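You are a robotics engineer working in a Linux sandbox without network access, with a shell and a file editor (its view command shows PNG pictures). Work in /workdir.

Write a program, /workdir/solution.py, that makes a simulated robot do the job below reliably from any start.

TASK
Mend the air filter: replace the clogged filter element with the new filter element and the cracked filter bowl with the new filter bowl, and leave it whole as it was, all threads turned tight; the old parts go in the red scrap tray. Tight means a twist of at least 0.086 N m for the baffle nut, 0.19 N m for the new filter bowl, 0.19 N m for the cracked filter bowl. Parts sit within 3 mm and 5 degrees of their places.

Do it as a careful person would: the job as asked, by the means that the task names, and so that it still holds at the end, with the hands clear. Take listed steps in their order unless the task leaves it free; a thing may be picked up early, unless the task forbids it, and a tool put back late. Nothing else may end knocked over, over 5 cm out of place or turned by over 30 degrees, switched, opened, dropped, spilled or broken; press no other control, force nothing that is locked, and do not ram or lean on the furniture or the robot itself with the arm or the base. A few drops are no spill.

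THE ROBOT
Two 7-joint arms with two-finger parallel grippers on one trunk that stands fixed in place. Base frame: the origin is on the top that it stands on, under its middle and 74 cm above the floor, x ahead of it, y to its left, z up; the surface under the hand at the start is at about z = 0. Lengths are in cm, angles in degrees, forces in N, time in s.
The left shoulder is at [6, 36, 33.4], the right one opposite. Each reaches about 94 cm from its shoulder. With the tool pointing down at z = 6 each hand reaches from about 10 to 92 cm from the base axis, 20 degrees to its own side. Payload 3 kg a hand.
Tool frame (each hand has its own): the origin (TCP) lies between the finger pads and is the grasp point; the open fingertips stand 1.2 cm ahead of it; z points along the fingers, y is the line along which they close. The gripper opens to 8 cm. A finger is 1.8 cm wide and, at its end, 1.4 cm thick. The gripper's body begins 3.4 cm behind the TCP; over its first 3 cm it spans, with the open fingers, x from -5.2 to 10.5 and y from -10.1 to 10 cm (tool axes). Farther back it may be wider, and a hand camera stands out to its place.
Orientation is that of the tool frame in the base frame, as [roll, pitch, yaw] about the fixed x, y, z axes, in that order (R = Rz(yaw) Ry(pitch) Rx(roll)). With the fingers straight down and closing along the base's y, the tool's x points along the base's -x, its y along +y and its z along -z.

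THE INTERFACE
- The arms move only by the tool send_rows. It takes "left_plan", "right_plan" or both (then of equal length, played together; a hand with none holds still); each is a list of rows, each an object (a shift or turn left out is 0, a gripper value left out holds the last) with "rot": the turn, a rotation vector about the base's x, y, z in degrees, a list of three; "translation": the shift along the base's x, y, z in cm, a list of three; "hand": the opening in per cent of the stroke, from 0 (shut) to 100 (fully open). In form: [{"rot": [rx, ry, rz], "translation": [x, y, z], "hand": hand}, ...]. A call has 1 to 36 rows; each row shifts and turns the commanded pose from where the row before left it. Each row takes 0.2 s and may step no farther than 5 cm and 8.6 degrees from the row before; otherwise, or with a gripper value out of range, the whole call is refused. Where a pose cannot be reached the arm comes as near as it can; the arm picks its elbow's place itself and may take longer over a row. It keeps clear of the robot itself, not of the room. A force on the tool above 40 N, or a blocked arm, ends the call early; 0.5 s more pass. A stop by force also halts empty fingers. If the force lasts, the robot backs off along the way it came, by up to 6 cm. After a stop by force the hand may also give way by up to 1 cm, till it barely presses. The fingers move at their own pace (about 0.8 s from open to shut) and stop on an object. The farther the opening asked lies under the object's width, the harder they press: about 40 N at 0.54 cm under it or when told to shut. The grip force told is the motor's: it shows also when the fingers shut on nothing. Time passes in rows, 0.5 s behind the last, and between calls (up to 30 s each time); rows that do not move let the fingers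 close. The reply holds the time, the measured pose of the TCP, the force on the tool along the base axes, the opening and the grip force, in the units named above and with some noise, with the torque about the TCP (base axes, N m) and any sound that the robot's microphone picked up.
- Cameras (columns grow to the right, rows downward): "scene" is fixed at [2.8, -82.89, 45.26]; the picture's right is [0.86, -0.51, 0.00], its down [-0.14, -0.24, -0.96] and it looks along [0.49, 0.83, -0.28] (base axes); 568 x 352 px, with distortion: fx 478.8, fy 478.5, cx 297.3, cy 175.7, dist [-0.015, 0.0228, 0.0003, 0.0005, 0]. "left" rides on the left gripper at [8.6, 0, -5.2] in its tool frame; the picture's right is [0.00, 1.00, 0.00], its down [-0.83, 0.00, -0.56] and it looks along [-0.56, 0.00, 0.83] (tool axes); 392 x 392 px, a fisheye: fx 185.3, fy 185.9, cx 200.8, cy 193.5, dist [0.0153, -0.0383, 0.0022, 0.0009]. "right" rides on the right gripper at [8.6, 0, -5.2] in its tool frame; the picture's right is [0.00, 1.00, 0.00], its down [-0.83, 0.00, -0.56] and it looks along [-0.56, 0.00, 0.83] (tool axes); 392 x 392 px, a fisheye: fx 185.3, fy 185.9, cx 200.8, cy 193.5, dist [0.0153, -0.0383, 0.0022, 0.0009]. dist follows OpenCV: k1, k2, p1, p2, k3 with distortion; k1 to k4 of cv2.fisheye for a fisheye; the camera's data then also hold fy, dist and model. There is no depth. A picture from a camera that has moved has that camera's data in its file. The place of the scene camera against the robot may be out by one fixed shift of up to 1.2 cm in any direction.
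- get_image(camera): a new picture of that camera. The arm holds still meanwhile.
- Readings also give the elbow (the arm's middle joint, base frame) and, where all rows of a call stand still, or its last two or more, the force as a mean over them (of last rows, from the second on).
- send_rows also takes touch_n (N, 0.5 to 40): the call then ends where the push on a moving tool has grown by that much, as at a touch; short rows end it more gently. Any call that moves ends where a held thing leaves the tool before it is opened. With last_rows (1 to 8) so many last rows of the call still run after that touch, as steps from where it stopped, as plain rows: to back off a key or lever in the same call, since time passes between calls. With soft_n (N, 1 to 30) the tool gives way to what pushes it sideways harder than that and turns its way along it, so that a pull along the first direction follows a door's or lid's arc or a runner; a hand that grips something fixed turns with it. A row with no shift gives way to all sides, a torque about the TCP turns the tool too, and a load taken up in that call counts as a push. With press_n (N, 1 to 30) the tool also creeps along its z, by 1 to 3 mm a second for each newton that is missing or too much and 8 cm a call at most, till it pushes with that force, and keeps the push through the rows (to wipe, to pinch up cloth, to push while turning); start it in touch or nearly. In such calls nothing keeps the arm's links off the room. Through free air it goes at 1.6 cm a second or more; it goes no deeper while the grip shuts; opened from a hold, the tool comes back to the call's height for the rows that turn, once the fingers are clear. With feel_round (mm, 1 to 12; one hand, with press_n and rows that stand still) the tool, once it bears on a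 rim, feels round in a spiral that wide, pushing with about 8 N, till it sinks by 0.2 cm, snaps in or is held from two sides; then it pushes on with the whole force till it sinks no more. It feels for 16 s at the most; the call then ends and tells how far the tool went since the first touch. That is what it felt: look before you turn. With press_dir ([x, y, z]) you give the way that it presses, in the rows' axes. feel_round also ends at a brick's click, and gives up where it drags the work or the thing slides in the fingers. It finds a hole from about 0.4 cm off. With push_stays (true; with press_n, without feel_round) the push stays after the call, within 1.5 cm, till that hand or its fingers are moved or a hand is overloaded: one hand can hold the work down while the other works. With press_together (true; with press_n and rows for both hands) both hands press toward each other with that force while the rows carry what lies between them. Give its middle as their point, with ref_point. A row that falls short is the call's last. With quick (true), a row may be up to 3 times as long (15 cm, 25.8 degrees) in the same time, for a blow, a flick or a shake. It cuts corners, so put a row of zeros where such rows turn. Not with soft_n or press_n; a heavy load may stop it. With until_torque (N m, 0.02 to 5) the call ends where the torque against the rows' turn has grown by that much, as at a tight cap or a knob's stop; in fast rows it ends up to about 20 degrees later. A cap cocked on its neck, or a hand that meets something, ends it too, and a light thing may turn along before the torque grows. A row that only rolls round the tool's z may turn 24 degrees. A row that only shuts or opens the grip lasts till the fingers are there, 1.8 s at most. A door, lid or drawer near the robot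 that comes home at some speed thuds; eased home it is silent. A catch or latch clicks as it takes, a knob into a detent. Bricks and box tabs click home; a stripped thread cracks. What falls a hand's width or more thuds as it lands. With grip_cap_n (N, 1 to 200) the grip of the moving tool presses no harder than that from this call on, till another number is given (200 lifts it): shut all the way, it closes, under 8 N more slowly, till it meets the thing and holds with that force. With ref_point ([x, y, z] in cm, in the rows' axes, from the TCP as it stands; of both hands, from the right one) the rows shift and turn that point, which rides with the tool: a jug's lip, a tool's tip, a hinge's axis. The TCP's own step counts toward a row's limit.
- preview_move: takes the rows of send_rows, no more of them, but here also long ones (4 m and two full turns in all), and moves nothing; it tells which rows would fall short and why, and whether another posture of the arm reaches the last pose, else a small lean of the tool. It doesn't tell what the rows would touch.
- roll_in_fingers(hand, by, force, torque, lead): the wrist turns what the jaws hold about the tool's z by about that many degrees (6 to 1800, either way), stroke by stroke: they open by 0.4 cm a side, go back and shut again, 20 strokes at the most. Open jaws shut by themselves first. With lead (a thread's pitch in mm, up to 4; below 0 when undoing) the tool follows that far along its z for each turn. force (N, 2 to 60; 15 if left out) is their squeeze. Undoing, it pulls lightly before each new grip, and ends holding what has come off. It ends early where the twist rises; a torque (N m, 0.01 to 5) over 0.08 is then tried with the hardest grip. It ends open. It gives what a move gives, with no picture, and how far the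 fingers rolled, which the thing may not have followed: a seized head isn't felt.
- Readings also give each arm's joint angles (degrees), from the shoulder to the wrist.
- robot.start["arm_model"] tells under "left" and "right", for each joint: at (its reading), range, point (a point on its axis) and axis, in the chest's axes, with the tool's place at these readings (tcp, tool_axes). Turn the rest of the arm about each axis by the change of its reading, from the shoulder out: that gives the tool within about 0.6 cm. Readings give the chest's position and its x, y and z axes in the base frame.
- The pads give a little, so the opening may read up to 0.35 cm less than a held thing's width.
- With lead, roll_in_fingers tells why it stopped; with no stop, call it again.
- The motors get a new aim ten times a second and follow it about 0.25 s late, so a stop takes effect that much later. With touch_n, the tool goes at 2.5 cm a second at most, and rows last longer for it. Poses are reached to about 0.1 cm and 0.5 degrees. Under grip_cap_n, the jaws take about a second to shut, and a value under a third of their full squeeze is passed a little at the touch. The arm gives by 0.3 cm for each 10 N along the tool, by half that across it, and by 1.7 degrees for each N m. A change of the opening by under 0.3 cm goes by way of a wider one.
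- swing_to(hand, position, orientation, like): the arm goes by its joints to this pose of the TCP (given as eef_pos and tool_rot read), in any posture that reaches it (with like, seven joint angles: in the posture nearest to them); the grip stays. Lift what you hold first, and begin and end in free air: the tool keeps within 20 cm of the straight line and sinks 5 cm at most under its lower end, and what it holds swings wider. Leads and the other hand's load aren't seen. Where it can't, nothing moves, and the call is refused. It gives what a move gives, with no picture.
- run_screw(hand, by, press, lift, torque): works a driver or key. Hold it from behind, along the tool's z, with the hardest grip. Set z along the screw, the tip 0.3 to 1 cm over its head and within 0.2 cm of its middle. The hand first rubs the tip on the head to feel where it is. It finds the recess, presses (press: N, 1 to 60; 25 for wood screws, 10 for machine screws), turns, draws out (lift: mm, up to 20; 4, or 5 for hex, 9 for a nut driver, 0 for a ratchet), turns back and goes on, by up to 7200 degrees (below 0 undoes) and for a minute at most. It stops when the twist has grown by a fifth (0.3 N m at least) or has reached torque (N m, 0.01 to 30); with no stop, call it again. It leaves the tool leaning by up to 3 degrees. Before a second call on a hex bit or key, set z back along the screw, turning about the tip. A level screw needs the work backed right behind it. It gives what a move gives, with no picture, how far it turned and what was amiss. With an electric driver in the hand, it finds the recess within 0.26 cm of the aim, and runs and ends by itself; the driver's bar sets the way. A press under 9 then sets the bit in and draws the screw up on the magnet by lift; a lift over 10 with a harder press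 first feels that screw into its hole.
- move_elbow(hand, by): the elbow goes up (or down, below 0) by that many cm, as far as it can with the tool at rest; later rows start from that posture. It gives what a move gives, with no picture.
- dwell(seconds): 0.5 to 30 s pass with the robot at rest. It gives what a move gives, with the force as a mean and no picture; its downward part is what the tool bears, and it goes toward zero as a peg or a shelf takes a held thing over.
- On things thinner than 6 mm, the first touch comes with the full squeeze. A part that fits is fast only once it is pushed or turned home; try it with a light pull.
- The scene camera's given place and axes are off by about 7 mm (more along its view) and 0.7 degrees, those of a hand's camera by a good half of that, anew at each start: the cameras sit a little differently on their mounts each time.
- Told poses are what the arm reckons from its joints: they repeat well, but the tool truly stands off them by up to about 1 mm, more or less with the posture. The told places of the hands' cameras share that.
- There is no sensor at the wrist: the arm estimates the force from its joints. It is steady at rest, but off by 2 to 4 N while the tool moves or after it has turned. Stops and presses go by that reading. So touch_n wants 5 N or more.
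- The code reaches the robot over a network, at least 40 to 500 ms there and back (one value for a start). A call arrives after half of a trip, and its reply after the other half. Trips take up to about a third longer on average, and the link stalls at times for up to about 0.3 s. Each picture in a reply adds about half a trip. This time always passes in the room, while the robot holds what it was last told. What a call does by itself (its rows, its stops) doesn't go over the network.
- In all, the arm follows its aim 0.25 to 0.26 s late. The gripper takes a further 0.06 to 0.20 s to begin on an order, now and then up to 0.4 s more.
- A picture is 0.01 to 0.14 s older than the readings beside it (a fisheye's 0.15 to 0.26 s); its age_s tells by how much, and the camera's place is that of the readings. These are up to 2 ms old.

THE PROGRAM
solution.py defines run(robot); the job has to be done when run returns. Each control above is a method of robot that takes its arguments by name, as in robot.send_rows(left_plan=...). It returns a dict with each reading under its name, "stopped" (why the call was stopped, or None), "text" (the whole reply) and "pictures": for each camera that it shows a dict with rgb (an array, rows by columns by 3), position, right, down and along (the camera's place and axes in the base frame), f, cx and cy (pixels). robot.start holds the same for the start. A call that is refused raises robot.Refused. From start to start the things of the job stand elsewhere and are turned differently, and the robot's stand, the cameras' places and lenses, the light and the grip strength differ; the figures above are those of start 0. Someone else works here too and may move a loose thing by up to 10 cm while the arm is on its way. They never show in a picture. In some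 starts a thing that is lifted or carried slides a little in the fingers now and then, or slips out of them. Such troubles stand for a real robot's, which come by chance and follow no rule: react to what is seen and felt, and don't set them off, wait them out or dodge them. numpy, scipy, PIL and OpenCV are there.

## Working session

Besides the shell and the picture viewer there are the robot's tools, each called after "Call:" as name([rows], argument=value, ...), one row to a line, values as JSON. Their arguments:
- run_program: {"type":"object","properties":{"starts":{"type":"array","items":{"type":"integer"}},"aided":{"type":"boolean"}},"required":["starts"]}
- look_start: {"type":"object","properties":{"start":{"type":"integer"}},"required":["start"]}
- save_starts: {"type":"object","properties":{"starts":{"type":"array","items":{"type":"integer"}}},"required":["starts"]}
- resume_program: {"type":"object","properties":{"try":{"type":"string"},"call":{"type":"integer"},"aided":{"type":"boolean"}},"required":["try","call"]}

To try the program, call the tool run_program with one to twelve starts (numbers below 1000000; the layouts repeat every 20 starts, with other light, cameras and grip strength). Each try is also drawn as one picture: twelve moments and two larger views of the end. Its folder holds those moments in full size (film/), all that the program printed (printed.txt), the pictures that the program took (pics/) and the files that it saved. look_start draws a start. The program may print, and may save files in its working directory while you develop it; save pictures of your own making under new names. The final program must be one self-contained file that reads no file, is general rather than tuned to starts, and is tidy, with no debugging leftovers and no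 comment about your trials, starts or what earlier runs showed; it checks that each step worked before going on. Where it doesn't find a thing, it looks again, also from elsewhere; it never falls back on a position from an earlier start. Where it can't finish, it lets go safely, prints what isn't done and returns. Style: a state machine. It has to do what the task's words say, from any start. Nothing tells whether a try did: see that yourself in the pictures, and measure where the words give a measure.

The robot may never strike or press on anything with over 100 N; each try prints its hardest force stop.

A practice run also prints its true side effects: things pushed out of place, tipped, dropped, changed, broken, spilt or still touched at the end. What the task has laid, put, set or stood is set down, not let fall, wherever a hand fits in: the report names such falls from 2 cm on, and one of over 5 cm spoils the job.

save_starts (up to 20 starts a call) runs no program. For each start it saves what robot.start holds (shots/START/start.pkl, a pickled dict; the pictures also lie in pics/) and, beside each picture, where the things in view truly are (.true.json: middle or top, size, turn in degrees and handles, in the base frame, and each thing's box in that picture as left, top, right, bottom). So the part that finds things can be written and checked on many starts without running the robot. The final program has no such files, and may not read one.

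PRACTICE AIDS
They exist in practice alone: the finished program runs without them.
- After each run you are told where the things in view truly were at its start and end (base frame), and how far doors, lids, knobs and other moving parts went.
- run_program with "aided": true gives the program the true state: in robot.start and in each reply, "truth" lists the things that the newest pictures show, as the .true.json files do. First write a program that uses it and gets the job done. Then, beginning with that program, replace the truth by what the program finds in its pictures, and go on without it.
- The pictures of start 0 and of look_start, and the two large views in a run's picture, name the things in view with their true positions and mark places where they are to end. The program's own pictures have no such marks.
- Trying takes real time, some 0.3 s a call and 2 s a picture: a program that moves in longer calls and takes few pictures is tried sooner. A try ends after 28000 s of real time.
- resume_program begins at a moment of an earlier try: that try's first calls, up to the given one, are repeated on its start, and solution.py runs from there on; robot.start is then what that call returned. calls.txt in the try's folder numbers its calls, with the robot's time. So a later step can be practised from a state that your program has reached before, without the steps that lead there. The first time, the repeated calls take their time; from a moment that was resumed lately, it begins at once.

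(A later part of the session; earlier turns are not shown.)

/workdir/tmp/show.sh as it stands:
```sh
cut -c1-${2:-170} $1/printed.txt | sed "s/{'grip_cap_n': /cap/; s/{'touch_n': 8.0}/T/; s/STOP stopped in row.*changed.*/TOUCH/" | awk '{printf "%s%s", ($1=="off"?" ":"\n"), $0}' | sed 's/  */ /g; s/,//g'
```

Call:
run_program(starts=[8,14,16,18,19,10], aided=true)

```text
start 8: the program ran to its end; ended at 192 s after 83 calls; force stops 0; side effects: none; picture: runs/019_start8/film.png
truly, at the start (base frame, cm): new filter element middle [9.3, 1.1, 1.6], turned 29.0 degrees; new filter bowl middle [32.4, -0.2, 4.3], turned 167.0 degrees; cracked filter bowl middle [17.0, 16.0, 13.3], turned -90.0 degrees; red scrap tray top [17.0, -15.0, 0.4], turned -90.0 degrees; leaflet middle [47.4, 24.0, 13.3], turned -92.0 degrees
truly, at the end (base frame, cm): new filter element middle [9.3, 1.1, 1.6], turned 29.0 degrees; baffle nut middle [36.0, -15.9, 0.8], turned -174.0 degrees; new filter bowl middle [32.4, -0.2, 4.3], turned 167.0 degrees; clogged filter element middle [17.0, 16.0, 12.0], turned -90.0 degrees; cracked filter bowl middle [19.6, -11.4, 4.7], turned 1.0 degrees; red scrap tray top [17.0, -15.0, 0.4], turned -90.0 degrees; red scrap tray middle [17.0, -15.0, 1.3], turned -90.0 degrees; leaflet middle [47.4, 24.0, 13.3], turned -92.0 degrees
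_n': 30}  
  60  136.4 r n19 [17.01, 15.97, 15.72] yaw -180 F [0.0, -4.0, -0.2] Tz -0.06 w 2.09 30.9 {'grip_cap_n': 30}  
  61  142.2 r n19 [17.04, 15.97, 15.76] yaw -180 F [-0.9, -5.9, 0.4] Tz -0.07 w 2.12 31.7 {'grip_cap_n': 30}  
  62  148.0 r n19 [17.05, 15.99, 15.78] yaw -180 F [1.4, -5.4, 0.4] Tz 0.04 w 2.12 30.7 {'grip_cap_n': 30}  
  63  154.5 r n19 [17.01, 16.0, 15.86] yaw -180 F [-2.7, -2.2, 2.0] Tz 0.0 w 2.12 30.8 {'grip_cap_n': 30}  
  64  155.7 r n2 [17.0, 15.99, 15.86] yaw -180 F [-1.1, 3.3, -11.3] Tz -0.04 w 2.12 30.9   
  65  161.1 r n19 [17.0, 16.01, 15.81] yaw -180 F [-1.1, -1.4, -1.3] Tz 0.05 w 2.12 30.9 {'grip_cap_n': 30}  
  66  162.3 r n2 [17.0, 16.0, 15.82] yaw 180 F [-0.8, 3.4, -11.3] Tz 0.01 w 2.12 31.1   
  67  167.7 r n19 [17.03, 16.0, 15.87] yaw -180 F [0.5, -5.6, 0.5] Tz 0.04 w 2.12 31.1 {'grip_cap_n': 30}  
  68  168.9 r n2 [17.02, 15.99, 15.87] yaw -180 F [0.2, 1.3, -10.4] Tz -0.01 w 2.12 31.3   
  69  174.5 r n19 [17.0, 16.03, 15.9] yaw -180 F [-0.2, -1.8, -0.9] Tz 0.1 w 2.12 30.6 {'grip_cap_n': 30}  
  70  175.6 r n2 [17.01, 16.04, 16.25] yaw 180 F [-0.9, -1.0, -2.3] Tz 0.06 w 2.12 31.4   
== set_aside baffle nut cpu 1
  71 PIC p011 held baffle nut  [17.0, 16.0, 15.4] yaw -84.0 tilt 0 z [14.6, 16.2] INHAND [-0.01 -0.04 -0.85]
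  72  177.5 r n3 [17.02, 16.0, 17.3] yaw 180 F [-1.3, -2.6, -1.7] Tz -0.01 w 2.12 31.1   
  73  178.5 r n1 [17.0, 16.02, 20.25] yaw 180 F [-1.7, -0.9, -0.4] Tz 0.04 w 2.12 30.8   
       off [ 0.    0.01 -0.03]
  75  183.5 r n16 [36.06, -15.95, 5.68] yaw 90 F [-2.3, -1.4, 0.6] Tz 0.09 w 2.12 31.1   
       off [ 0.06  0.05 -0.02]
  76 PIC p012 put baffle nut  [36.0, -15.9, 4.8] yaw -174.0 tilt 0 z [4.0, 5.6] INHAND [-0.06  0.05 -0.88]
  77  186.1 r n7 [35.96, -15.96, 2.48] yaw 90 F [3.1, -1.4, 0.0] Tz -0.05 w 2.12 31.0 {'touch_n': 8.0}  
  78  188.2 r n6 [35.97, -15.96, 1.72] yaw 90 F [-2.4, 1.3, 1.0] Tz 0.03 w 2.12 30.6 {'touch_n': 8.0}  
  79  189.6 r n1 [35.97, -15.96, 1.71] yaw 90 F [-2.2, 1.4, 0.7] Tz 0.02 w 4.61 0.0   
  80  190.9 r n2 [35.99, -15.93, 8.62] yaw 90 F [-1.7, 0.4, -1.6] Tz -0.07 w 4.61 0.0   
       off [-0.03  0.05 -0.03]
  81 PIC p013 look baffle nut  [36.0, -15.9, 0.8] yaw -174.0 tilt 0 z [0.0, 1.6]
== scrap clogged filter element cpu 1
Trouble: the clogged filter element cannot be brought to the tray
== give_up clogged filter element cpu 2
Not done: [('SCRAP', 'clogged filter element'), ('SEAT', 'new filter element'), ('SCREW_ON', 'baffle nut'), ('SCREW_ON', 'new filter bowl')]

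start 14: the program ran to its end; ended at 205 s after 85 calls; force stops 0; side effects: none; picture: runs/019_start14/film.png
truly, at the start (base frame, cm): new filter element middle [1.5, 10.1, 1.6], turned 51.0 degrees; new filter bowl middle [18.1, -2.0, 4.3], turned 71.0 degrees; cracked filter bowl middle [17.0, 11.0, 13.3], turned -90.0 degrees; red scrap tray top [17.0, -20.0, 0.4], turned -90.0 degrees; leaflet middle [45.0, 14.6, 13.3], turned -79.0 degrees
truly, at the end (base frame, cm): new filter element middle [1.5, 10.1, 1.6], turned 51.0 degrees; baffle nut middle [36.0, -22.1, 0.8], turned 5.0 degrees; new filter bowl middle [18.1, -2.0, 4.3], turned 71.0 degrees; clogged filter element middle [17.0, 11.0, 12.0], turned -90.0 degrees; cracked filter bowl middle [19.6, -16.4, 4.7], turned 60.0 degrees; red scrap tray top [17.0, -20.0, 0.4], turned -90.0 degrees; red scrap tray middle [17.0, -20.0, 1.3], turned -90.0 degrees; leaflet middle [45.0, 14.6, 13.3], turned -79.0 degrees
16.83, 11.02, 15.77] yaw -179 F [-2.3, -2.1, -1.1] Tz 0.15 w 2.12 26.8 {'grip_cap_n': 30}  
  66  161.4 r n2 [16.83, 11.02, 15.77] yaw -179 F [-0.7, 3.7, -13.1] Tz 0.09 w 2.12 26.2   
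  67  167.1 r n19 [16.87, 11.02, 15.81] yaw -180 F [0.9, 1.3, -1.3] Tz 0.18 w 2.12 26.8 {'grip_cap_n': 30}  
  68  168.2 r n2 [16.87, 11.02, 15.81] yaw -180 F [2.0, 7.0, -13.6] Tz 0.12 w 2.12 27.3   
  69  174.0 r n19 [16.91, 11.01, 15.84] yaw -180 F [3.2, 0.4, -1.1] Tz 0.07 w 2.12 26.4 {'grip_cap_n': 30}  
  70  175.1 r n2 [16.9, 11.01, 15.85] yaw -180 F [4.0, 6.1, -12.9] Tz 0.07 w 2.12 26.9   
  71  180.6 r n19 [16.91, 11.01, 15.89] yaw -180 F [2.4, -0.2, -1.5] Tz 0.1 w 2.12 24.1 {'grip_cap_n': 30}  
  72  181.8 r n2 [16.9, 10.99, 15.9] yaw -180 F [3.3, 4.9, -13.2] Tz 0.13 w 2.12 24.5   
  73  187.6 r n19 [16.93, 11.02, 15.97] yaw -180 F [2.3, -0.3, -1.1] Tz 0.17 w 2.12 27.4 {'grip_cap_n': 30}  
  74  188.8 r n2 [16.94, 11.02, 16.33] yaw -180 F [3.3, -0.3, -2.2] Tz 0.12 w 2.12 27.2   
== set_aside baffle nut cpu 1
  75 PIC p011 held baffle nut  [17.0, 11.0, 15.4] yaw 94.0 tilt 0 z [14.6, 16.2] INHAND [ 0.06 -0.02 -0.93]
  76  190.4 r n3 [17.0, 11.03, 17.33] yaw -180 F [2.9, -0.2, -2.7] Tz 0.07 w 2.12 26.9   
  77  191.4 r n1 [16.99, 10.99, 20.36] yaw -180 F [2.9, 1.0, -1.8] Tz 0.0 w 2.12 27.7   
       off [ 0.06 -0.01  0.01]
  79  197.6 r n16 [35.96, -22.01, 5.74] yaw 90 F [2.2, 0.2, -0.5] Tz 0.14 w 2.12 27.1   
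       off [-0.04 -0.01  0.04]
  80 PIC p012 put baffle nut  [36.0, -22.1, 4.8] yaw 4.0 tilt 0 z [4.0, 5.6] INHAND [ 0.04 -0.09 -0.94]
  81  200.0 r n7 [36.0, -21.97, 2.41] yaw 90 F [-0.3, 0.2, 0.0] Tz 0.13 w 2.12 26.9 {'touch_n': 8.0}  
  82  202.2 r n6 [35.98, -21.98, 1.72] yaw 90 F [-0.2, 0.0, 0.6] Tz -0.15 w 2.12 27.3 {'touch_n': 8.0} STOP stopped in row 6 (right hand): the force on the tool changed by as much as was asked; the commanded pose now lies on the row's line, as far along as the tool got 
  83  203.5 r n1 [35.98, -21.98, 1.71] yaw 90 F [-0.1, -0.1, 0.4] Tz -0.16 w 4.62 0.1   
  84  204.6 r n2 [35.94, -21.98, 8.73] yaw 90 F [0.2, -0.6, -2.0] Tz -0.04 w 4.62 0.0   
       off [-0.05  0.03  0.01]
  85 PIC p013 look baffle nut  [36.0, -22.1, 0.8] yaw 5.0 tilt 0 z [0.0, 1.6]
== scrap clogged filter element cpu 1
Trouble: the clogged filter element cannot be brought to the tray
== give_up clogged filter element cpu 2
Not done: [('SCRAP', 'clogged filter element'), ('SEAT', 'new filter element'), ('SCREW_ON', 'baffle nut'), ('SCREW_ON', 'new filter bowl')]

start 16: the program ran to its end; ended at 15 s after 7 calls; force stops 0; side effects: none; picture: runs/019_start16/film.png
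truly, at the start (base frame, cm): new filter element middle [15.9, -3.4, 1.6], turned 117.0 degrees; new filter bowl middle [24.1, 4.2, 4.3], turned 30.0 degrees; cracked filter bowl middle [12.0, 6.0, 13.3], turned -90.0 degrees; red scrap tray top [7.7, -17.3, 0.4], turned 91.0 degrees; leaflet middle [40.8, 7.4, 13.3], turned -84.0 degrees
truly, at the end (base frame, cm): new filter element middle [15.9, -3.4, 1.6], turned 117.0 degrees; new filter bowl middle [24.1, 4.2, 4.3], turned 30.0 degrees; cracked filter bowl middle [12.0, 6.0, 13.3], turned -90.0 degrees; red scrap tray top [7.7, -17.3, 0.4], turned 91.0 degrees; leaflet middle [40.8, 7.4, 13.3], turned -84.0 degrees; red scrap tray middle [7.7, -17.3, 1.3], turned 91.0 degrees
== survey  cpu 1
   1    5.1 l n21 [29.94, 42.05, 74.94] yaw 0 F [-0.1, 0.4, 0.2] Tz 0.07 w 8.0 0.0   
   2    8.6 r n13 [26.93, -0.05, 35.94] yaw 0 F [-0.8, -0.6, 0.4] Tz 0.07 w 8.0 0.1   
       off [-0.07 -0.05 -0.06]
   3 PIC p001 survey 
   4   11.0 r n5 [32.01, 18.02, 34.02] yaw 0 F [0.2, -1.1, -0.2] Tz 0.14 w 8.0 0.1   
       off [0.01 0.02 0.02]
   5 PIC p002 survey 
   6   14.2 r n9 [35.95, -14.02, 34.0] yaw 0 F [0.0, 0.6, 0.6] Tz 0.13 w 8.0 0.1   
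       off [-0.05 -0.02  0.  ]
   7 PIC p003 survey 
== feel_axis  cpu 1
Trouble: the hand cannot turn about the filter
== give_up  cpu 1
Not done: [('UNSCREW', 'cracked filter bowl'), ('SCRAP', 'cracked filter bowl'), ('UNSCREW', 'baffle nut'), ('SET_ASIDE', 'baffle nut'), ('SCRAP', 'clogged filter element'), ('SEAT', 'new filter element'), ('SCREW_ON', 'baffle nut'), ('SCREW_ON', 'new filter bowl')]

start 18: the program ran to its end; ended at 91 s after 48 calls; force stops 0; side effects: none; picture: runs/019_start18/film.png
truly, at the start (base frame, cm): new filter element middle [26.4, -4.1, 1.6], turned 177.0 degrees; new filter bowl middle [9.0, 4.6, 4.3], turned 130.0 degrees; cracked filter bowl middle [22.0, 11.0, 13.3], turned -90.0 degrees; red scrap tray top [22.0, -20.0, 0.4], turned -90.0 degrees; leaflet middle [47.9, 22.6, 13.3], turned -93.0 degrees
truly, at the end (base frame, cm): new filter element middle [26.4, -4.1, 1.6], turned 177.0 degrees; baffle nut middle [22.0, 11.0, 14.4], turned -90.0 degrees; new filter bowl middle [9.0, 4.6, 4.3], turned 130.0 degrees; clogged filter element middle [22.0, 11.0, 12.0], turned -90.0 degrees; cracked filter bowl middle [24.6, -16.4, 4.7], turned 2.0 degrees; red scrap tray top [22.0, -20.0, 0.4], turned -90.0 degrees; red scrap tray middle [22.0, -20.0, 1.3], turned -90.0 degrees
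ilt': [-17.8, 71.7]}
  30   67.1 r n19 [21.86, 11.0, 15.18] yaw -180 F [-0.8, -0.6, 1.5] Tz -0.08 w 4.39 27.5 {'grip_cap_n': 30}  {'head pan, tilt': [-17.8, 71.7]}
  31   68.2 r n2 [21.86, 11.0, 15.18] yaw -180 F [0.2, 3.7, -10.8] Tz -0.01 w 4.39 27.6   {'head pan, tilt': [-17.8, 71.7]}
  32   74.0 r n19 [21.97, 10.97, 15.24] yaw 180 F [-1.7, -0.8, 0.1] Tz 0.06 w 4.39 27.7 {'grip_cap_n': 30}  {'head pan, tilt': [-17.8, 71.7]}
  33   75.1 r n2 [21.99, 10.97, 15.63] yaw 180 F [-0.4, -0.4, -1.8] Tz 0.05 w 4.39 27.5   {'head pan, tilt': [-17.8, 71.7]}
== scrap cracked filter bowl cpu 1
  35 PIC p007 held cracked filter bowl  [22.1, 11.0, 14.2] yaw 91.0 tilt 0 z [9.9, 18.5] INHAND [ 0.11  0.03 -1.43]
  36   76.8 r n3 [21.92, 10.98, 16.59] yaw 180 F [-0.3, -0.6, -1.8] Tz -0.16 w 4.39 27.1   {'head pan, tilt': [-17.8, 71.7]}
  37   77.8 r n2 [21.97, 10.93, 22.14] yaw 180 F [1.1, -0.8, -0.5] Tz -0.15 w 4.39 27.7   {'head pan, tilt': [-17.8, 71.7]}
       off [ 0.03 -0.07 -0.01]
  39   82.0 r n15 [24.67, -16.47, 10.21] yaw 90 F [-0.5, 0.5, 0.8] Tz 0.19 w 4.39 28.0   {'head pan, tilt': [-17.8, 71.7]}
       off [ 0.07 -0.07  0.06]
  40 PIC p008 put cracked filter bowl  [24.7, -16.4, 8.8] yaw 2.0 tilt 0 z [4.4, 13.1] INHAND [ 0.03  0.07 -1.41]
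  41   84.3 r n7 [24.69, -16.41, 6.91] yaw 90 F [1.9, 0.3, 1.5] Tz 0.17 w 4.39 27.3 {'touch_n': 8.0}  {'head pan, tilt': [-17.8, 71.7]}
  42   86.4 r n6 [24.64, -16.39, 6.17] yaw 90 F [-1.2, 0.3, 1.2] Tz -0.42 w 4.39 27.1 {'touch_n': 8.0} STOP stopped in row 6 (right hand): the force on the tool changed by as much as was asked; the commanded pose now lies on the row's line, as far along as the tool got {'head pan, tilt': [-17.8, 71.7]}
  43   87.5 r n1 [24.64, -16.4, 6.17] yaw 90 F [-1.1, -0.1, -0.4] Tz -0.31 w 5.6 0.1   {'head pan, tilt': [-17.8, 71.7]}
  44   88.5 r n2 [24.67, -16.42, 13.14] yaw 90 F [-1.8, -0.5, -2.4] Tz -0.35 w 5.6 0.0   {'head pan, tilt': [-17.8, 71.7]}
       off [ 0.04  0.   -0.03]
  45 PIC p009 look cracked filter bowl  [24.6, -16.4, 4.7] yaw 2.0 tilt 0 z [0.4, 9.0]
== unscrew baffle nut cpu 1
  46   90.2 r n1 [24.66, -16.41, 13.11] yaw 90 F [-2.6, -0.6, -0.9] Tz -0.42 w 3.41 0.1   {'head pan, tilt': [-17.8, 71.7]}
       off [ 0.02  0.01 -0.05]
Trouble: there is no way for the arm
== give_up baffle nut cpu 1
Not done: [('UNSCREW', 'baffle nut'), ('SET_ASIDE', 'baffle nut'), ('SCRAP', 'clogged filter element'), ('SEAT', 'new filter element'), ('SCREW_ON', 'baffle nut'), ('SCREW_ON', 'new filter bowl')]

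start 19: the program ran to its end; ended at 205 s after 119 calls; force stops 0; side effects: none; picture: runs/019_start19/film.png
truly, at the start (base frame, cm): new filter element middle [8.7, 20.1, 1.6], turned 64.0 degrees; new filter bowl middle [34.1, 1.2, 4.3], turned 35.0 degrees; cracked filter bowl middle [22.0, 16.0, 13.3], turned -90.0 degrees; red scrap tray top [16.8, -1.8, 0.4], turned -109.0 degrees; leaflet middle [49.5, 19.7, 13.3], turned -92.0 degrees
truly, at the end (base frame, cm): new filter element middle [-0.2, 24.1, 1.6], turned 67.0 degrees; baffle nut middle [34.0, -16.1, 0.8], turned 6.0 degrees; new filter bowl middle [34.1, 1.2, 4.3], turned 35.0 degrees; clogged filter element middle [17.0, -6.7, 2.0], turned -105.0 degrees; cracked filter bowl middle [16.7, 2.0, 4.7], turned 0.0 degrees; red scrap tray top [16.8, -1.8, 0.4], turned -109.0 degrees; red scrap tray middle [16.8, -1.8, 1.3], turned -109.0 degrees; leaflet middle [49.5, 19.7, 13.3], turned -92.0 degrees
2 [22.0, 16.04, 12.82] yaw 90 F [0.2, 0.2, 0.0] Tz 0.1 w 2.58 13.3 {'grip_cap_n': 15}  
  85 PIC p014 held clogged filter element  [22.0, 16.0, 12.0] yaw -90.0 tilt 0 z [10.4, 13.6] INHAND [ 0.   -0.04 -0.82]
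  86  185.1 r n3 [21.98, 16.05, 13.86] yaw 90 F [-1.0, -0.6, -2.1] Tz 0.02 w 2.58 13.6   
  87  186.1 r n2 [22.0, 16.02, 18.13] yaw 90 F [-1.0, 0.4, -2.3] Tz -0.08 w 2.58 13.7   
       off [-0.   -0.01  0.03]
  89  189.6 r n11 [16.98, -6.58, 6.84] yaw 75 F [-2.8, 1.6, 1.0] Tz 0.1 w 2.58 13.9   
       off [-0.01  0.04  0.04]
  90 PIC p015 put clogged filter element  [16.9, -6.6, 6.0] yaw -105.0 tilt 0 z [4.4, 7.6] INHAND [-0.08 -0.02 -0.84]
  91  191.6 r n7 [17.0, -6.63, 3.54] yaw 75 F [-0.1, -1.5, -2.7] Tz -0.04 w 2.58 13.9 {'touch_n': 8.0}  
  92  193.7 r n6 [17.04, -6.6, 2.8] yaw 75 F [1.2, -0.6, 2.3] Tz 0.06 w 2.58 13.6 {'touch_n': 8.0} STOP stopped in row 6 (right hand): the force on the tool changed by as much as was asked; the commanded pose now lies on the row's line, as far along as the tool got 
  93  194.8 r n1 [17.04, -6.6, 2.8] yaw 75 F [1.5, -0.7, 1.7] Tz 0.06 w 3.78 0.1   
  94  196.5 r n2 [16.94, -6.6, 9.77] yaw 75 F [1.8, -0.1, 0.9] Tz -0.09 w 3.78 0.1   
       off [-0.05  0.01 -0.03]
  95 PIC p016 look clogged filter element  [17.0, -6.7, 2.0] yaw -105.0 tilt 0 z [0.4, 3.6]
== seat new filter element cpu 1
== fetch new filter element cpu 1
      previews 4 failed 3: t's body; short by 2.0 cm and 0.0 degrees; no clear posture reaches the last pose from here; it does with the tool turned by [7.0, 13.0, 0.0] degrees about the base axes)
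 100  201.3 r n18 [8.72, 20.16, 9.44] yaw 120 F [3.7, -0.6, 0.2] Tz 0.04 w 5.18 0.0   
       off [0.02 0.06 0.04]
 101 PIC p017 look new filter element  [7.7, 20.5, 1.6] yaw 64.0 tilt 0 z [0.0, 3.2]
### MOVED new filter element [ 8.7 20.1  0. ] [ 7.7 20.5  0. ]
      previews 5 failed 4: ther arm; short by 4.5 cm and 1.0 degrees; no clear posture reaches the last pose from here; it does with the tool turned by [7.0, 13.0, 0.0] degrees about the base axes)
 107  202.9 r n3 [7.68, 20.49, 9.39] yaw 120 F [2.9, -0.1, 0.9] Tz 0.02 w 5.18 0.1   
       off [-0.02 -0.01 -0.01]
 108 PIC p018 look new filter element  [-0.2, 24.1, 1.6] yaw 67.0 tilt 0 z [0.0, 3.2]
### MOVED new filter element [ 7.7 20.5  0. ] [-0.2 24.1  0. ]
Trouble: the new filter element is out of reach
== give_up new filter element cpu 3
Not done: [('SEAT', 'new filter element'), ('SCREW_ON', 'baffle nut'), ('SCREW_ON', 'new filter bowl')]

start 10: the program ran to its end; ended at 611 s after 237 calls; force stops 1, the hardest at 40 N; side effects: none; picture: runs/019_start10/film.png
truly, at the start (base frame, cm): new filter element middle [29.4, 17.2, 1.6], turned -103.0 degrees; new filter bowl middle [50.8, -11.1, 4.3], turned -3.0 degrees; cracked filter bowl middle [32.0, 6.0, 13.3], turned -90.0 degrees; red scrap tray top [27.6, -17.8, 0.4], turned -104.0 degrees; leaflet middle [50.6, 17.5, 13.3], turned -93.0 degrees
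truly, at the end (base frame, cm): new filter element middle [32.1, 6.0, 12.0], turned -103.0 degrees; baffle nut middle [32.0, 6.0, 14.4], turned 169.0 degrees; new filter bowl middle [32.0, 6.0, 13.3], turned 176.0 degrees; clogged filter element middle [30.5, -20.8, 2.0], turned 150.0 degrees; cracked filter bowl middle [29.7, -14.6, 4.7], turned 1.0 degrees; red scrap tray top [27.6, -17.8, 0.4], turned -104.0 degrees; red scrap tray middle [27.6, -17.8, 1.3], turned -104.0 degrees; leaflet middle [50.6, 17.5, 13.3], turned -93.0 degrees
5.62 0.0   
 219 PIC p040 look new filter bowl  [32.0, 6.0, 13.4] yaw -4.0 tilt 0 z [9.1, 17.7]
METHOD roll
 220  545.5 r n3 [31.98, 5.95, 14.89] yaw 120 F [2.8, -1.0, -1.6] Tz 0.01 w 5.62 0.1   
 221  571.6 r n0 [32.02, 5.94, 14.76] yaw 120 F [1.5, -0.9, -2.0] Tz 0.21 w 6.71 0.0 {'hand': 'right', 'by': 400, 'force': 22, 'torque': 0.3, 'lead': 2.0} STOP the twist at the wrist rose to the torque asked for {'fingers rolled': 154.0, 'strokes': 4}
      TRUE [([32.0, 6.0, 13.3], -178.0)] [179.9, 0.0, -60.0]
 222  584.7 r n0 [32.02, 5.95, 14.73] yaw 117 F [2.9, -0.7, -0.4] Tz 0.06 w 6.71 0.1 {'hand': 'right', 'by': 400, 'force': 22, 'torque': 0.3, 'lead': 2.0} STOP the twist at the wrist rose to the torque asked for {'fingers rolled': 1.0, 'strokes': 2}
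      TRUE [([32.0, 6.0, 13.3], 179.0)] [-180.0, 0.1, -62.6]
 223  586.2 r n2 [32.02, 5.94, 14.8] yaw 120 F [1.1, -1.4, -2.3] Tz 0.07 w 5.62 0.2   
EXTRA
 224  588.0 r n2 [32.02, 5.95, 14.77] yaw 120 F [2.2, -0.7, -2.3] Tz 0.08 w 4.41 20.7 {'grip_cap_n': 22}  
 225  590.0 r n3 [32.0, 5.97, 14.76] yaw 109 F [2.0, -3.1, -1.2] Tz 0.28 w 4.37 16.8   
      TRUE [([32.0, 6.0, 13.3], 176.0)] [-179.9, 0.0, -71.4]
 226  591.4 r n1 [32.0, 5.97, 14.75] yaw 108 F [0.7, -1.2, -0.1] Tz 0.02 w 5.58 0.3   
      TRUE [([32.0, 6.0, 13.3], 176.0)] [-179.9, 0.0, -71.9]
 227  594.1 r n2 [32.01, 5.97, 14.75] yaw 120 F [3.5, -1.1, -1.2] Tz 0.47 w 4.41 30.0 {'grip_cap_n': 30}  
 228  595.6 r n3 [32.02, 5.93, 14.76] yaw 109 F [3.6, -2.9, -1.7] Tz 0.67 w 4.37 29.9   
      TRUE [([32.0, 6.0, 13.3], 176.0)] [-180.0, -0.1, -71.1]
 229  597.0 r n1 [32.02, 5.93, 14.76] yaw 108 F [3.2, -0.6, -2.0] Tz 0.12 w 5.58 0.0   
      TRUE [([32.0, 6.0, 13.3], 176.0)] [180.0, -0.1, -72.1]
 230  599.6 r n2 [32.0, 6.0, 14.75] yaw 120 F [4.9, -0.1, -2.7] Tz 0.23 w 4.41 29.6 {'grip_cap_n': 60}  
 231  601.2 r n3 [32.0, 6.0, 14.77] yaw 109 F [3.4, -0.6, -2.0] Tz 0.53 w 4.37 29.7   
      TRUE [([32.0, 6.0, 13.3], 176.0)] [-180.0, -0.1, -70.9]
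 232  603.0 r n1 [32.0, 6.0, 14.76] yaw 108 F [3.4, -1.7, -1.6] Tz 0.0 w 5.58 0.2   
      TRUE [([32.0, 6.0, 13.3], 176.0)] [-180.0, -0.1, -71.9]
 233  604.4 r n2 [31.99, 6.01, 22.14] yaw 108 F [2.1, -2.9, -3.1] Tz 0.01 w 5.58 0.1   
       off [-0.01  0.03 -0.01]
 234 PIC p041 look new filter bowl  [32.0, 6.0, 13.3] yaw 176.0 tilt 0 z [9.0, 17.6]
== inspect new filter bowl cpu 3
 236  610.3 r n19 [27.02, 0.04, 36.01] yaw 0 F [6.8, -4.8, -5.4] Tz -0.08 w 5.58 0.1   
       off [0.02 0.04 0.01]
 237 PIC p042 survey
```

```bash
cd /workdir; ls runs | tail -7
```

```text
018_start1
019_start10
019_start14
019_start16
019_start18
019_start19
019_start8
```

```bash
cd /workdir; sh tmp/show.sh runs/019_start10 260 | awk '/screw_on baffle nut/{c++} c>=2' | head -52 | cut -c1-230; grep -n "passed its limit" runs/019_start10/printed.txt | cut -c1-150; sh tmp/show.sh runs/019_start14 | sed -n '26,50p'
```

```text
== screw_on baffle nut cpu 2
 143 318.2 r n9 [32.01 5.99 17.54] yaw -180 F [0.7 2.2 0.8] Tz 0.11 w 2.15 18.3 off [0.01 0.01 0.04]
 144 PIC p028 held baffle nut [32.0 6.0 16.6] yaw -174.0 tilt 0 z [15.8 17.4] INHAND [-0.01 0.01 -0.94]
 145 320.3 r n2 [32.01 5.97 16.75] yaw -180 F [-1.1 -0.8 0.3] Tz 0.05 w 2.15 18.0 T 
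 146 322.7 r n7 [31.97 5.98 15.97] yaw -180 F [0.9 -0.4 -0.1] Tz -0.18 w 2.15 18.0 T TOUCH
 147 PIC p029 held baffle nut [32.0 6.0 15.0] yaw -174.0 tilt 0 z [14.2 15.8] INHAND [ 0.03 0.02 -0.97]
 148 326.2 r n9 [32.02 6.0 15.85] yaw -0 F [3.5 -0.7 -0.1] Tz -0.24 w 2.15 18.3 cap22} 
 149 327.7 r n2 [32.02 5.99 15.85] yaw -0 F [7.3 2.7 -14.1] Tz -0.23 w 2.15 17.9 
free? False
 150 328.9 r n1 [32.02 6.0 15.85] yaw -0 F [5.2 -1.5 -4.8] Tz -0.3 w 2.15 17.6 
 151 335.0 r n19 [31.99 6.0 15.82] yaw -0 F [7.6 -4.8 -2.8] Tz -0.24 w 2.15 20.1 cap22} 
 152 341.0 r n19 [31.99 6.0 15.79] yaw 0 F [4.7 -5.8 -3.8] Tz -0.21 w 2.15 17.4 cap22} 
 153 347.1 r n19 [31.99 5.99 15.7] yaw 0 F [2.7 -5.3 -3.9] Tz -0.21 w 2.15 17.8 cap22} 
 154 352.9 r n19 [31.98 5.99 15.69] yaw -0 F [4.9 -3.2 -4.0] Tz -0.26 w 2.15 17.4 cap22} 
 155 359.2 r n19 [31.95 6.01 15.61] yaw -0 F [3.1 -5.2 -7.1] Tz -0.56 w 2.15 19.8 cap22} 
 156 365.2 r n19 [31.99 6.01 15.59] yaw -0 F [3.9 -3.9 -4.0] Tz -0.21 w 2.15 20.6 cap22} 
 157 371.1 r n19 [31.96 5.98 15.5] yaw 0 F [4.1 -3.8 -3.8] Tz -0.24 w 2.15 19.9 cap22} 
 158 377.9 r n19 [31.99 6.0 15.39] yaw 0 F [4.8 -3.7 -3.5] Tz -0.34 w 2.15 18.0 cap22} 
 159 383.9 r n19 [32.01 5.98 15.48] yaw -0 F [4.5 -2.9 -4.5] Tz -0.19 w 2.15 20.6 cap22} 
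 160 390.2 r n19 [31.98 6.0 15.42] yaw 0 F [5.8 -2.4 -4.4] Tz -0.2 w 2.15 20.0 cap22} 
 161 393.2 r n9 [32.02 5.98 15.44] yaw -180 F [0.1 -0.5 1.2] Tz -0.16 w 3.31 0.1 
 162 PIC p030 look baffle nut [32.0 6.0 14.5] yaw 11.0 tilt 0 z [13.7 15.3]
METHOD roll
 163 395.4 r n3 [32.03 5.98 15.47] yaw 119 F [2.1 -1.0 -1.1] Tz -0.08 w 3.31 0.1 
 164 421.7 r n0 [32.04 5.96 15.29] yaw 156 F [2.1 0.7 -1.7] Tz -0.24 w 3.43 0.1 {'hand': 'right' 'by': 400 'force': 22 'torque': 0.15 'lead': 1.0} STOP the twist at the wrist rose to the torque asked for {'fingers rolled': 179.0 '
 TRUE [([32.0 6.0 14.4] 179.0)] [180.0 -0.1 -23.9]
 165 433.7 r n0 [32.09 5.92 15.29] yaw 150 F [1.0 1.8 -2.6] Tz -0.03 w 3.43 0.0 {'hand': 'right' 'by': 400 'force': 22 'torque': 0.15 'lead': 1.0} STOP the twist at the wrist rose to the torque asked for {'fingers rolled': 2.0 'st
 TRUE [([32.0 6.0 14.4] 175.0)] [180.0 0.0 -30.0]
 166 435.6 r n5 [32.04 5.98 15.32] yaw 120 F [0.4 0.3 -1.7] Tz -0.03 w 3.43 0.0 
EXTRA
 167 437.6 r n2 [32.01 5.96 15.32] yaw 120 F [1.3 -0.1 -0.6] Tz 0.11 w 2.15 19.5 cap22} 
 168 439.7 r n6 [32.0 5.97 15.29] yaw 96 F [2.1 0.5 -1.5] Tz -0.11 w 2.15 19.3 
 TRUE [([32.0 6.0 14.4] 175.0)] [179.9 0.2 -83.7]
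 169 441.6 r n1 [32.0 5.97 15.29] yaw 96 F [2.5 -0.7 -0.4] Tz -0.17 w 3.31 0.0 
 TRUE [([32.0 6.0 14.4] 174.0)] [179.8 0.2 -83.8]
 170 443.8 r n3 [31.99 5.99 15.3] yaw 120 F [1.0 2.0 -0.8] Tz -0.13 w 2.11 30.3 cap30} 
 171 445.9 r n6 [31.99 6.02 15.28] yaw 96 F [2.6 1.8 -1.5] Tz -0.08 w 2.07 30.2 
 TRUE [([32.0 6.0 14.4] 170.0)] [-180.0 0.2 -83.5]
 172 447.4 r n1 [31.99 6.01 15.27] yaw 96 F [1.9 -1.1 -3.1] Tz -0.15 w 3.35 0.0 
 TRUE [([32.0 6.0 14.4] 170.0)] [180.0 0.2 -84.1]
 173 449.7 r n3 [31.97 6.03 15.3] yaw 120 F [2.6 -0.3 -1.0] Tz 0.15 w 2.11 30.1 cap60} 
 174 451.9 r n6 [31.99 5.99 15.28] yaw 96 F [1.6 -3.1 1.6] Tz 0.0 w 2.07 29.7 
 TRUE [([32.0 6.0 14.4] 169.0)] [180.0 0.2 -83.6]
 175 453.3 r n1 [31.99 5.99 15.28] yaw 96 F [2.0 -1.9 -1.6] Tz -0.16 w 3.35 0.1 
 TRUE [([32.0 6.0 14.4] 169.0)] [180.0 0.2 -83.7]
 176 454.4 r n1 [32.08 6.01 19.36] yaw 96 F [0.9 -0.5 -0.2] Tz -0.13 w 3.35 0.1 off [0.08 0.03 0.04]
 177 PIC p031 look baffle nut [32.0 6.0 14.4] yaw 169.0 tilt 0 z [13.6 15.2]
== screw_on new filter bowl cpu 2
== fetch new filter bowl cpu 2
 179 459.8 r n14 [50.82 -11.1 12.65] yaw 90 F [1.8 -1.5 -0.8] Tz -0.08 w 6.98 0.1 off [ 0.02 -0. -0.1 ]
 180 PIC p032 look new filter bowl [50.8 -11.1 4.3] yaw -3.0 tilt 0 z [0.0 8.6]
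 181 461.7 r n1 [50.8 -11.1 12.68] yaw 90 F [0.8 -2.2 -3.8] Tz 0.01 w 6.98 0.0 off [ 0. -0. -0.04]
266: 210  515.9 r n7 [32.0, 6.0, 15.31] yaw -180 F [0.9, 0.3, -0.7] Tz 0.04 w 4.41 17.9 {'touch_n': 8.0} STOP stopped in row 7 (right hand): the force
 24 44.2 r n6 [16.96 10.99 14.74] yaw -0 F [-2.2 -0.7 0.6] Tz -0.04 w 6.01 0.0 
 25 46.1 r n2 [16.95 11.0 14.73] yaw -0 F [-2.2 -0.4 0.1] Tz -0.08 w 4.41 19.8 cap22} 
 26 47.3 r n1 [16.95 11.0 14.72] yaw -0 F [-2.2 -0.2 -0.1] Tz -0.06 w 6.01 0.0 
== unscrew cracked filter bowl cpu 1
 27 50.6 r n10 [16.87 10.98 14.81] yaw -180 F [1.6 1.2 0.0] Tz -0.17 w 4.41 32.3 cap36} 
 28 56.3 r n19 [16.93 10.98 14.93] yaw -180 F [0.5 0.4 0.4] Tz -0.16 w 4.41 24.4 cap30} 
 29 62.1 r n19 [16.92 10.97 15.05] yaw -180 F [0.0 1.0 1.6] Tz 0.19 w 4.41 27.2 cap30} 
 30 67.7 r n19 [16.88 11.0 15.15] yaw -180 F [1.0 0.6 1.2] Tz 0.04 w 4.41 28.0 cap30} 
 31 68.8 r n2 [16.88 10.99 15.15] yaw -180 F [1.5 3.9 -8.9] Tz -0.03 w 4.41 27.7 
 32 74.6 r n19 [16.89 11.0 15.27] yaw -180 F [0.7 -0.3 1.4] Tz 0.08 w 4.41 24.6 cap30} 
 33 75.7 r n2 [16.91 10.97 15.68] yaw 180 F [0.9 0.1 -0.9] Tz -0.01 w 4.41 24.5 
== scrap cracked filter bowl cpu 1
 34 77.1 r n1 [16.91 10.98 15.67] yaw 180 F [0.9 0.1 -0.2] Tz 0.09 w 7.01 0.0 
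 35 78.2 r n2 [16.9 11.01 22.11] yaw 180 F [1.1 0.5 -0.6] Tz 0.0 w 7.01 0.1 off [-0.03 0.01 -0.04]
 37 82.2 r n15 [16.88 11.02 22.13] yaw 90 F [0.2 -0.8 1.0] Tz -0.1 w 7.01 0.2 off [-0.05 0.02 -0.02]
 38 85.7 r n14 [16.92 11.0 15.32] yaw 90 F [-0.6 0.8 0.9] Tz 0.15 w 7.01 0.0 T 
 39 88.0 r n2 [16.92 11.0 15.31] yaw 90 F [-0.5 1.1 0.8] Tz 0.11 w 4.41 21.0 cap22} 
 40 PIC p007 held cracked filter bowl [17.0 11.0 13.8] yaw 90.0 tilt 0 z [9.5 18.1] INHAND [ 0.08 0. -1.51]
 41 89.7 r n3 [16.89 10.97 16.3] yaw 90 F [-0.7 0.6 -1.1] Tz 0.13 w 4.41 21.2 
 42 90.9 r n2 [16.99 11.0 22.2] yaw 90 F [-0.3 -0.4 -0.7] Tz 0.11 w 4.41 20.9 off [ 0.08 -0.01 0.05]
 44 94.0 r n10 [19.62 -16.46 10.2] yaw 60 F [-1.0 -0.4 0.6] Tz 0.12 w 4.41 21.0 off [ 0.02 -0.06 0.05]
 45 PIC p008 put cracked filter bowl [19.7 -16.4 8.7] yaw 60.0 tilt 0 z [4.3 13.0] INHAND [ 0.08 0.06 -1.5 ]
 46 96.4 r n7 [19.57 -16.39 6.87] yaw 60 F [-0.3 0.8 -0.1] Tz 0.09 w 4.41 20.7 T 
 47 98.5 r n6 [19.54 -16.39 6.23] yaw 60 F [-0.7 0.6 0.1] Tz 0.04 w 4.41 20.0 T TOUCH
 48 99.6 r n1 [19.54 -16.39 6.23] yaw 60 F [-0.5 0.3 -0.9] Tz 0.02 w 5.61 0.0 
```

```bash
cd /workdir && ls -la . src tmp runs | head -120 && wc -l src/*.py && nproc && free -g
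```

```text
.:
total 76
drwxr-xr-x  8 agent agent  4096 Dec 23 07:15 .
drwxr-xr-x 22 root  root   4096 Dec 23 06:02 ..
-rw-r--r--  1 agent agent   113 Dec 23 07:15 build_aided.sh
drwxr-xr-x  2 agent agent  4096 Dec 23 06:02 pics
drwxr-xr-x 25 agent agent  4096 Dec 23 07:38 runs
drwxr-xr-x 22 agent agent  4096 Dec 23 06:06 shots
-rw-r--r--  1 agent agent 40498 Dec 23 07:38 solution.py
drwxr-xr-x  2 agent agent  4096 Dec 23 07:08 src
drwxr-xr-x  3 agent agent  4096 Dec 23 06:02 start0
drwxr-xr-x  2 agent agent  4096 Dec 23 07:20 tmp

runs:
total 100
drwxr-xr-x 25 agent agent 4096 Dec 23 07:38 .
drwxr-xr-x  8 agent agent 4096 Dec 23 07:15 ..
drwxr-xr-x  3 agent agent 4096 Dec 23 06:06 002_start1
drwxr-xr-x  4 agent agent 4096 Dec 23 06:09 003_start0
drwxr-xr-x  4 agent agent 4096 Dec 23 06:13 004_start0
drwxr-xr-x  4 agent agent 4096 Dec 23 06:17 005_start0
drwxr-xr-x  4 agent agent 4096 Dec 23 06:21 006_start0
drwxr-xr-x  4 agent agent 4096 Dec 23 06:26 007_start0
drwxr-xr-x  4 agent agent 4096 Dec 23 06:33 008_start0
drwxr-xr-x  4 agent agent 4096 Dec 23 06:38 009_start0
drwxr-xr-x  4 agent agent 4096 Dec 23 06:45 010_start0
drwxr-xr-x  4 agent agent 4096 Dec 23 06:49 011_start0
drwxr-xr-x  4 agent agent 4096 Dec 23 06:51 012_start14
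drwxr-xr-x  4 agent agent 4096 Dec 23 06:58 013_start14
drwxr-xr-x  4 agent agent 4096 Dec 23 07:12 014_start1
drwxr-xr-x  3 agent agent 4096 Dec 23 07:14 015_start1
drwxr-xr-x  4 agent agent 4096 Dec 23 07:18 016_start1
drwxr-xr-x  4 agent agent 4096 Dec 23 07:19 017_start1
drwxr-xr-x  4 agent agent 4096 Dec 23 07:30 018_start1
drwxr-xr-x  4 agent agent 4096 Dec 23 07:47 019_start10
drwxr-xr-x  4 agent agent 4096 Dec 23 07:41 019_start14
drwxr-xr-x  4 agent agent 4096 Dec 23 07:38 019_start16
drwxr-xr-x  4 agent agent 4096 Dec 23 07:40 019_start18
drwxr-xr-x  4 agent agent 4096 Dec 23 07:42 019_start19
drwxr-xr-x  4 agent agent 4096 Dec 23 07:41 019_start8

src:
total 64
drwxr-xr-x 2 agent agent  4096 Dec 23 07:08 .
drwxr-xr-x 8 agent agent  4096 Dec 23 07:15 ..
-rw-r--r-- 1 agent agent  3594 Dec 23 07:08 a_head.py
-rw-r--r-- 1 agent agent  1976 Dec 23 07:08 b_truth.py
-rw-r--r-- 1 agent agent  5014 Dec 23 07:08 c_room.py
-rw-r--r-- 1 agent agent  4808 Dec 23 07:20 d_arm.py
-rw-r--r-- 1 agent agent 20523 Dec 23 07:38 e_job.py
-rw-r--r-- 1 agent agent  4583 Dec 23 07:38 z_dev.py

tmp:
total 11472
drwxr-xr-x 2 agent agent    4096 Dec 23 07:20 .
drwxr-xr-x 8 agent agent    4096 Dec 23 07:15 ..
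-rw-r--r-- 1 agent agent 2923015 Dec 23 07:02 a.png
-rw-r--r-- 1 agent agent 2839111 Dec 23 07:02 b.png
-rw-r--r-- 1 agent agent    3369 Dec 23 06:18 base.py
-rw-r--r-- 1 agent agent     576 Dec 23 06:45 cmp.py
-rw-r--r-- 1 agent agent     848 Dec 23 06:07 m.py
-rw-r--r-- 1 agent agent 3600763 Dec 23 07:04 m0.png
-rw-r--r-- 1 agent agent 2346488 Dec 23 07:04 m1.png
-rw-r--r-- 1 agent agent     733 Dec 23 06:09 mont.py
-rw-r--r-- 1 agent agent     204 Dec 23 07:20 show.sh
  115 src/a_head.py
   39 src/b_truth.py
   94 src/c_room.py
  112 src/d_arm.py
  460 src/e_job.py
   91 src/z_dev.py
  911 total
2
               total        used        free      shared  buff/cache   available
Mem:               3           0           3           0           0           3
Swap:              0           0           0
```

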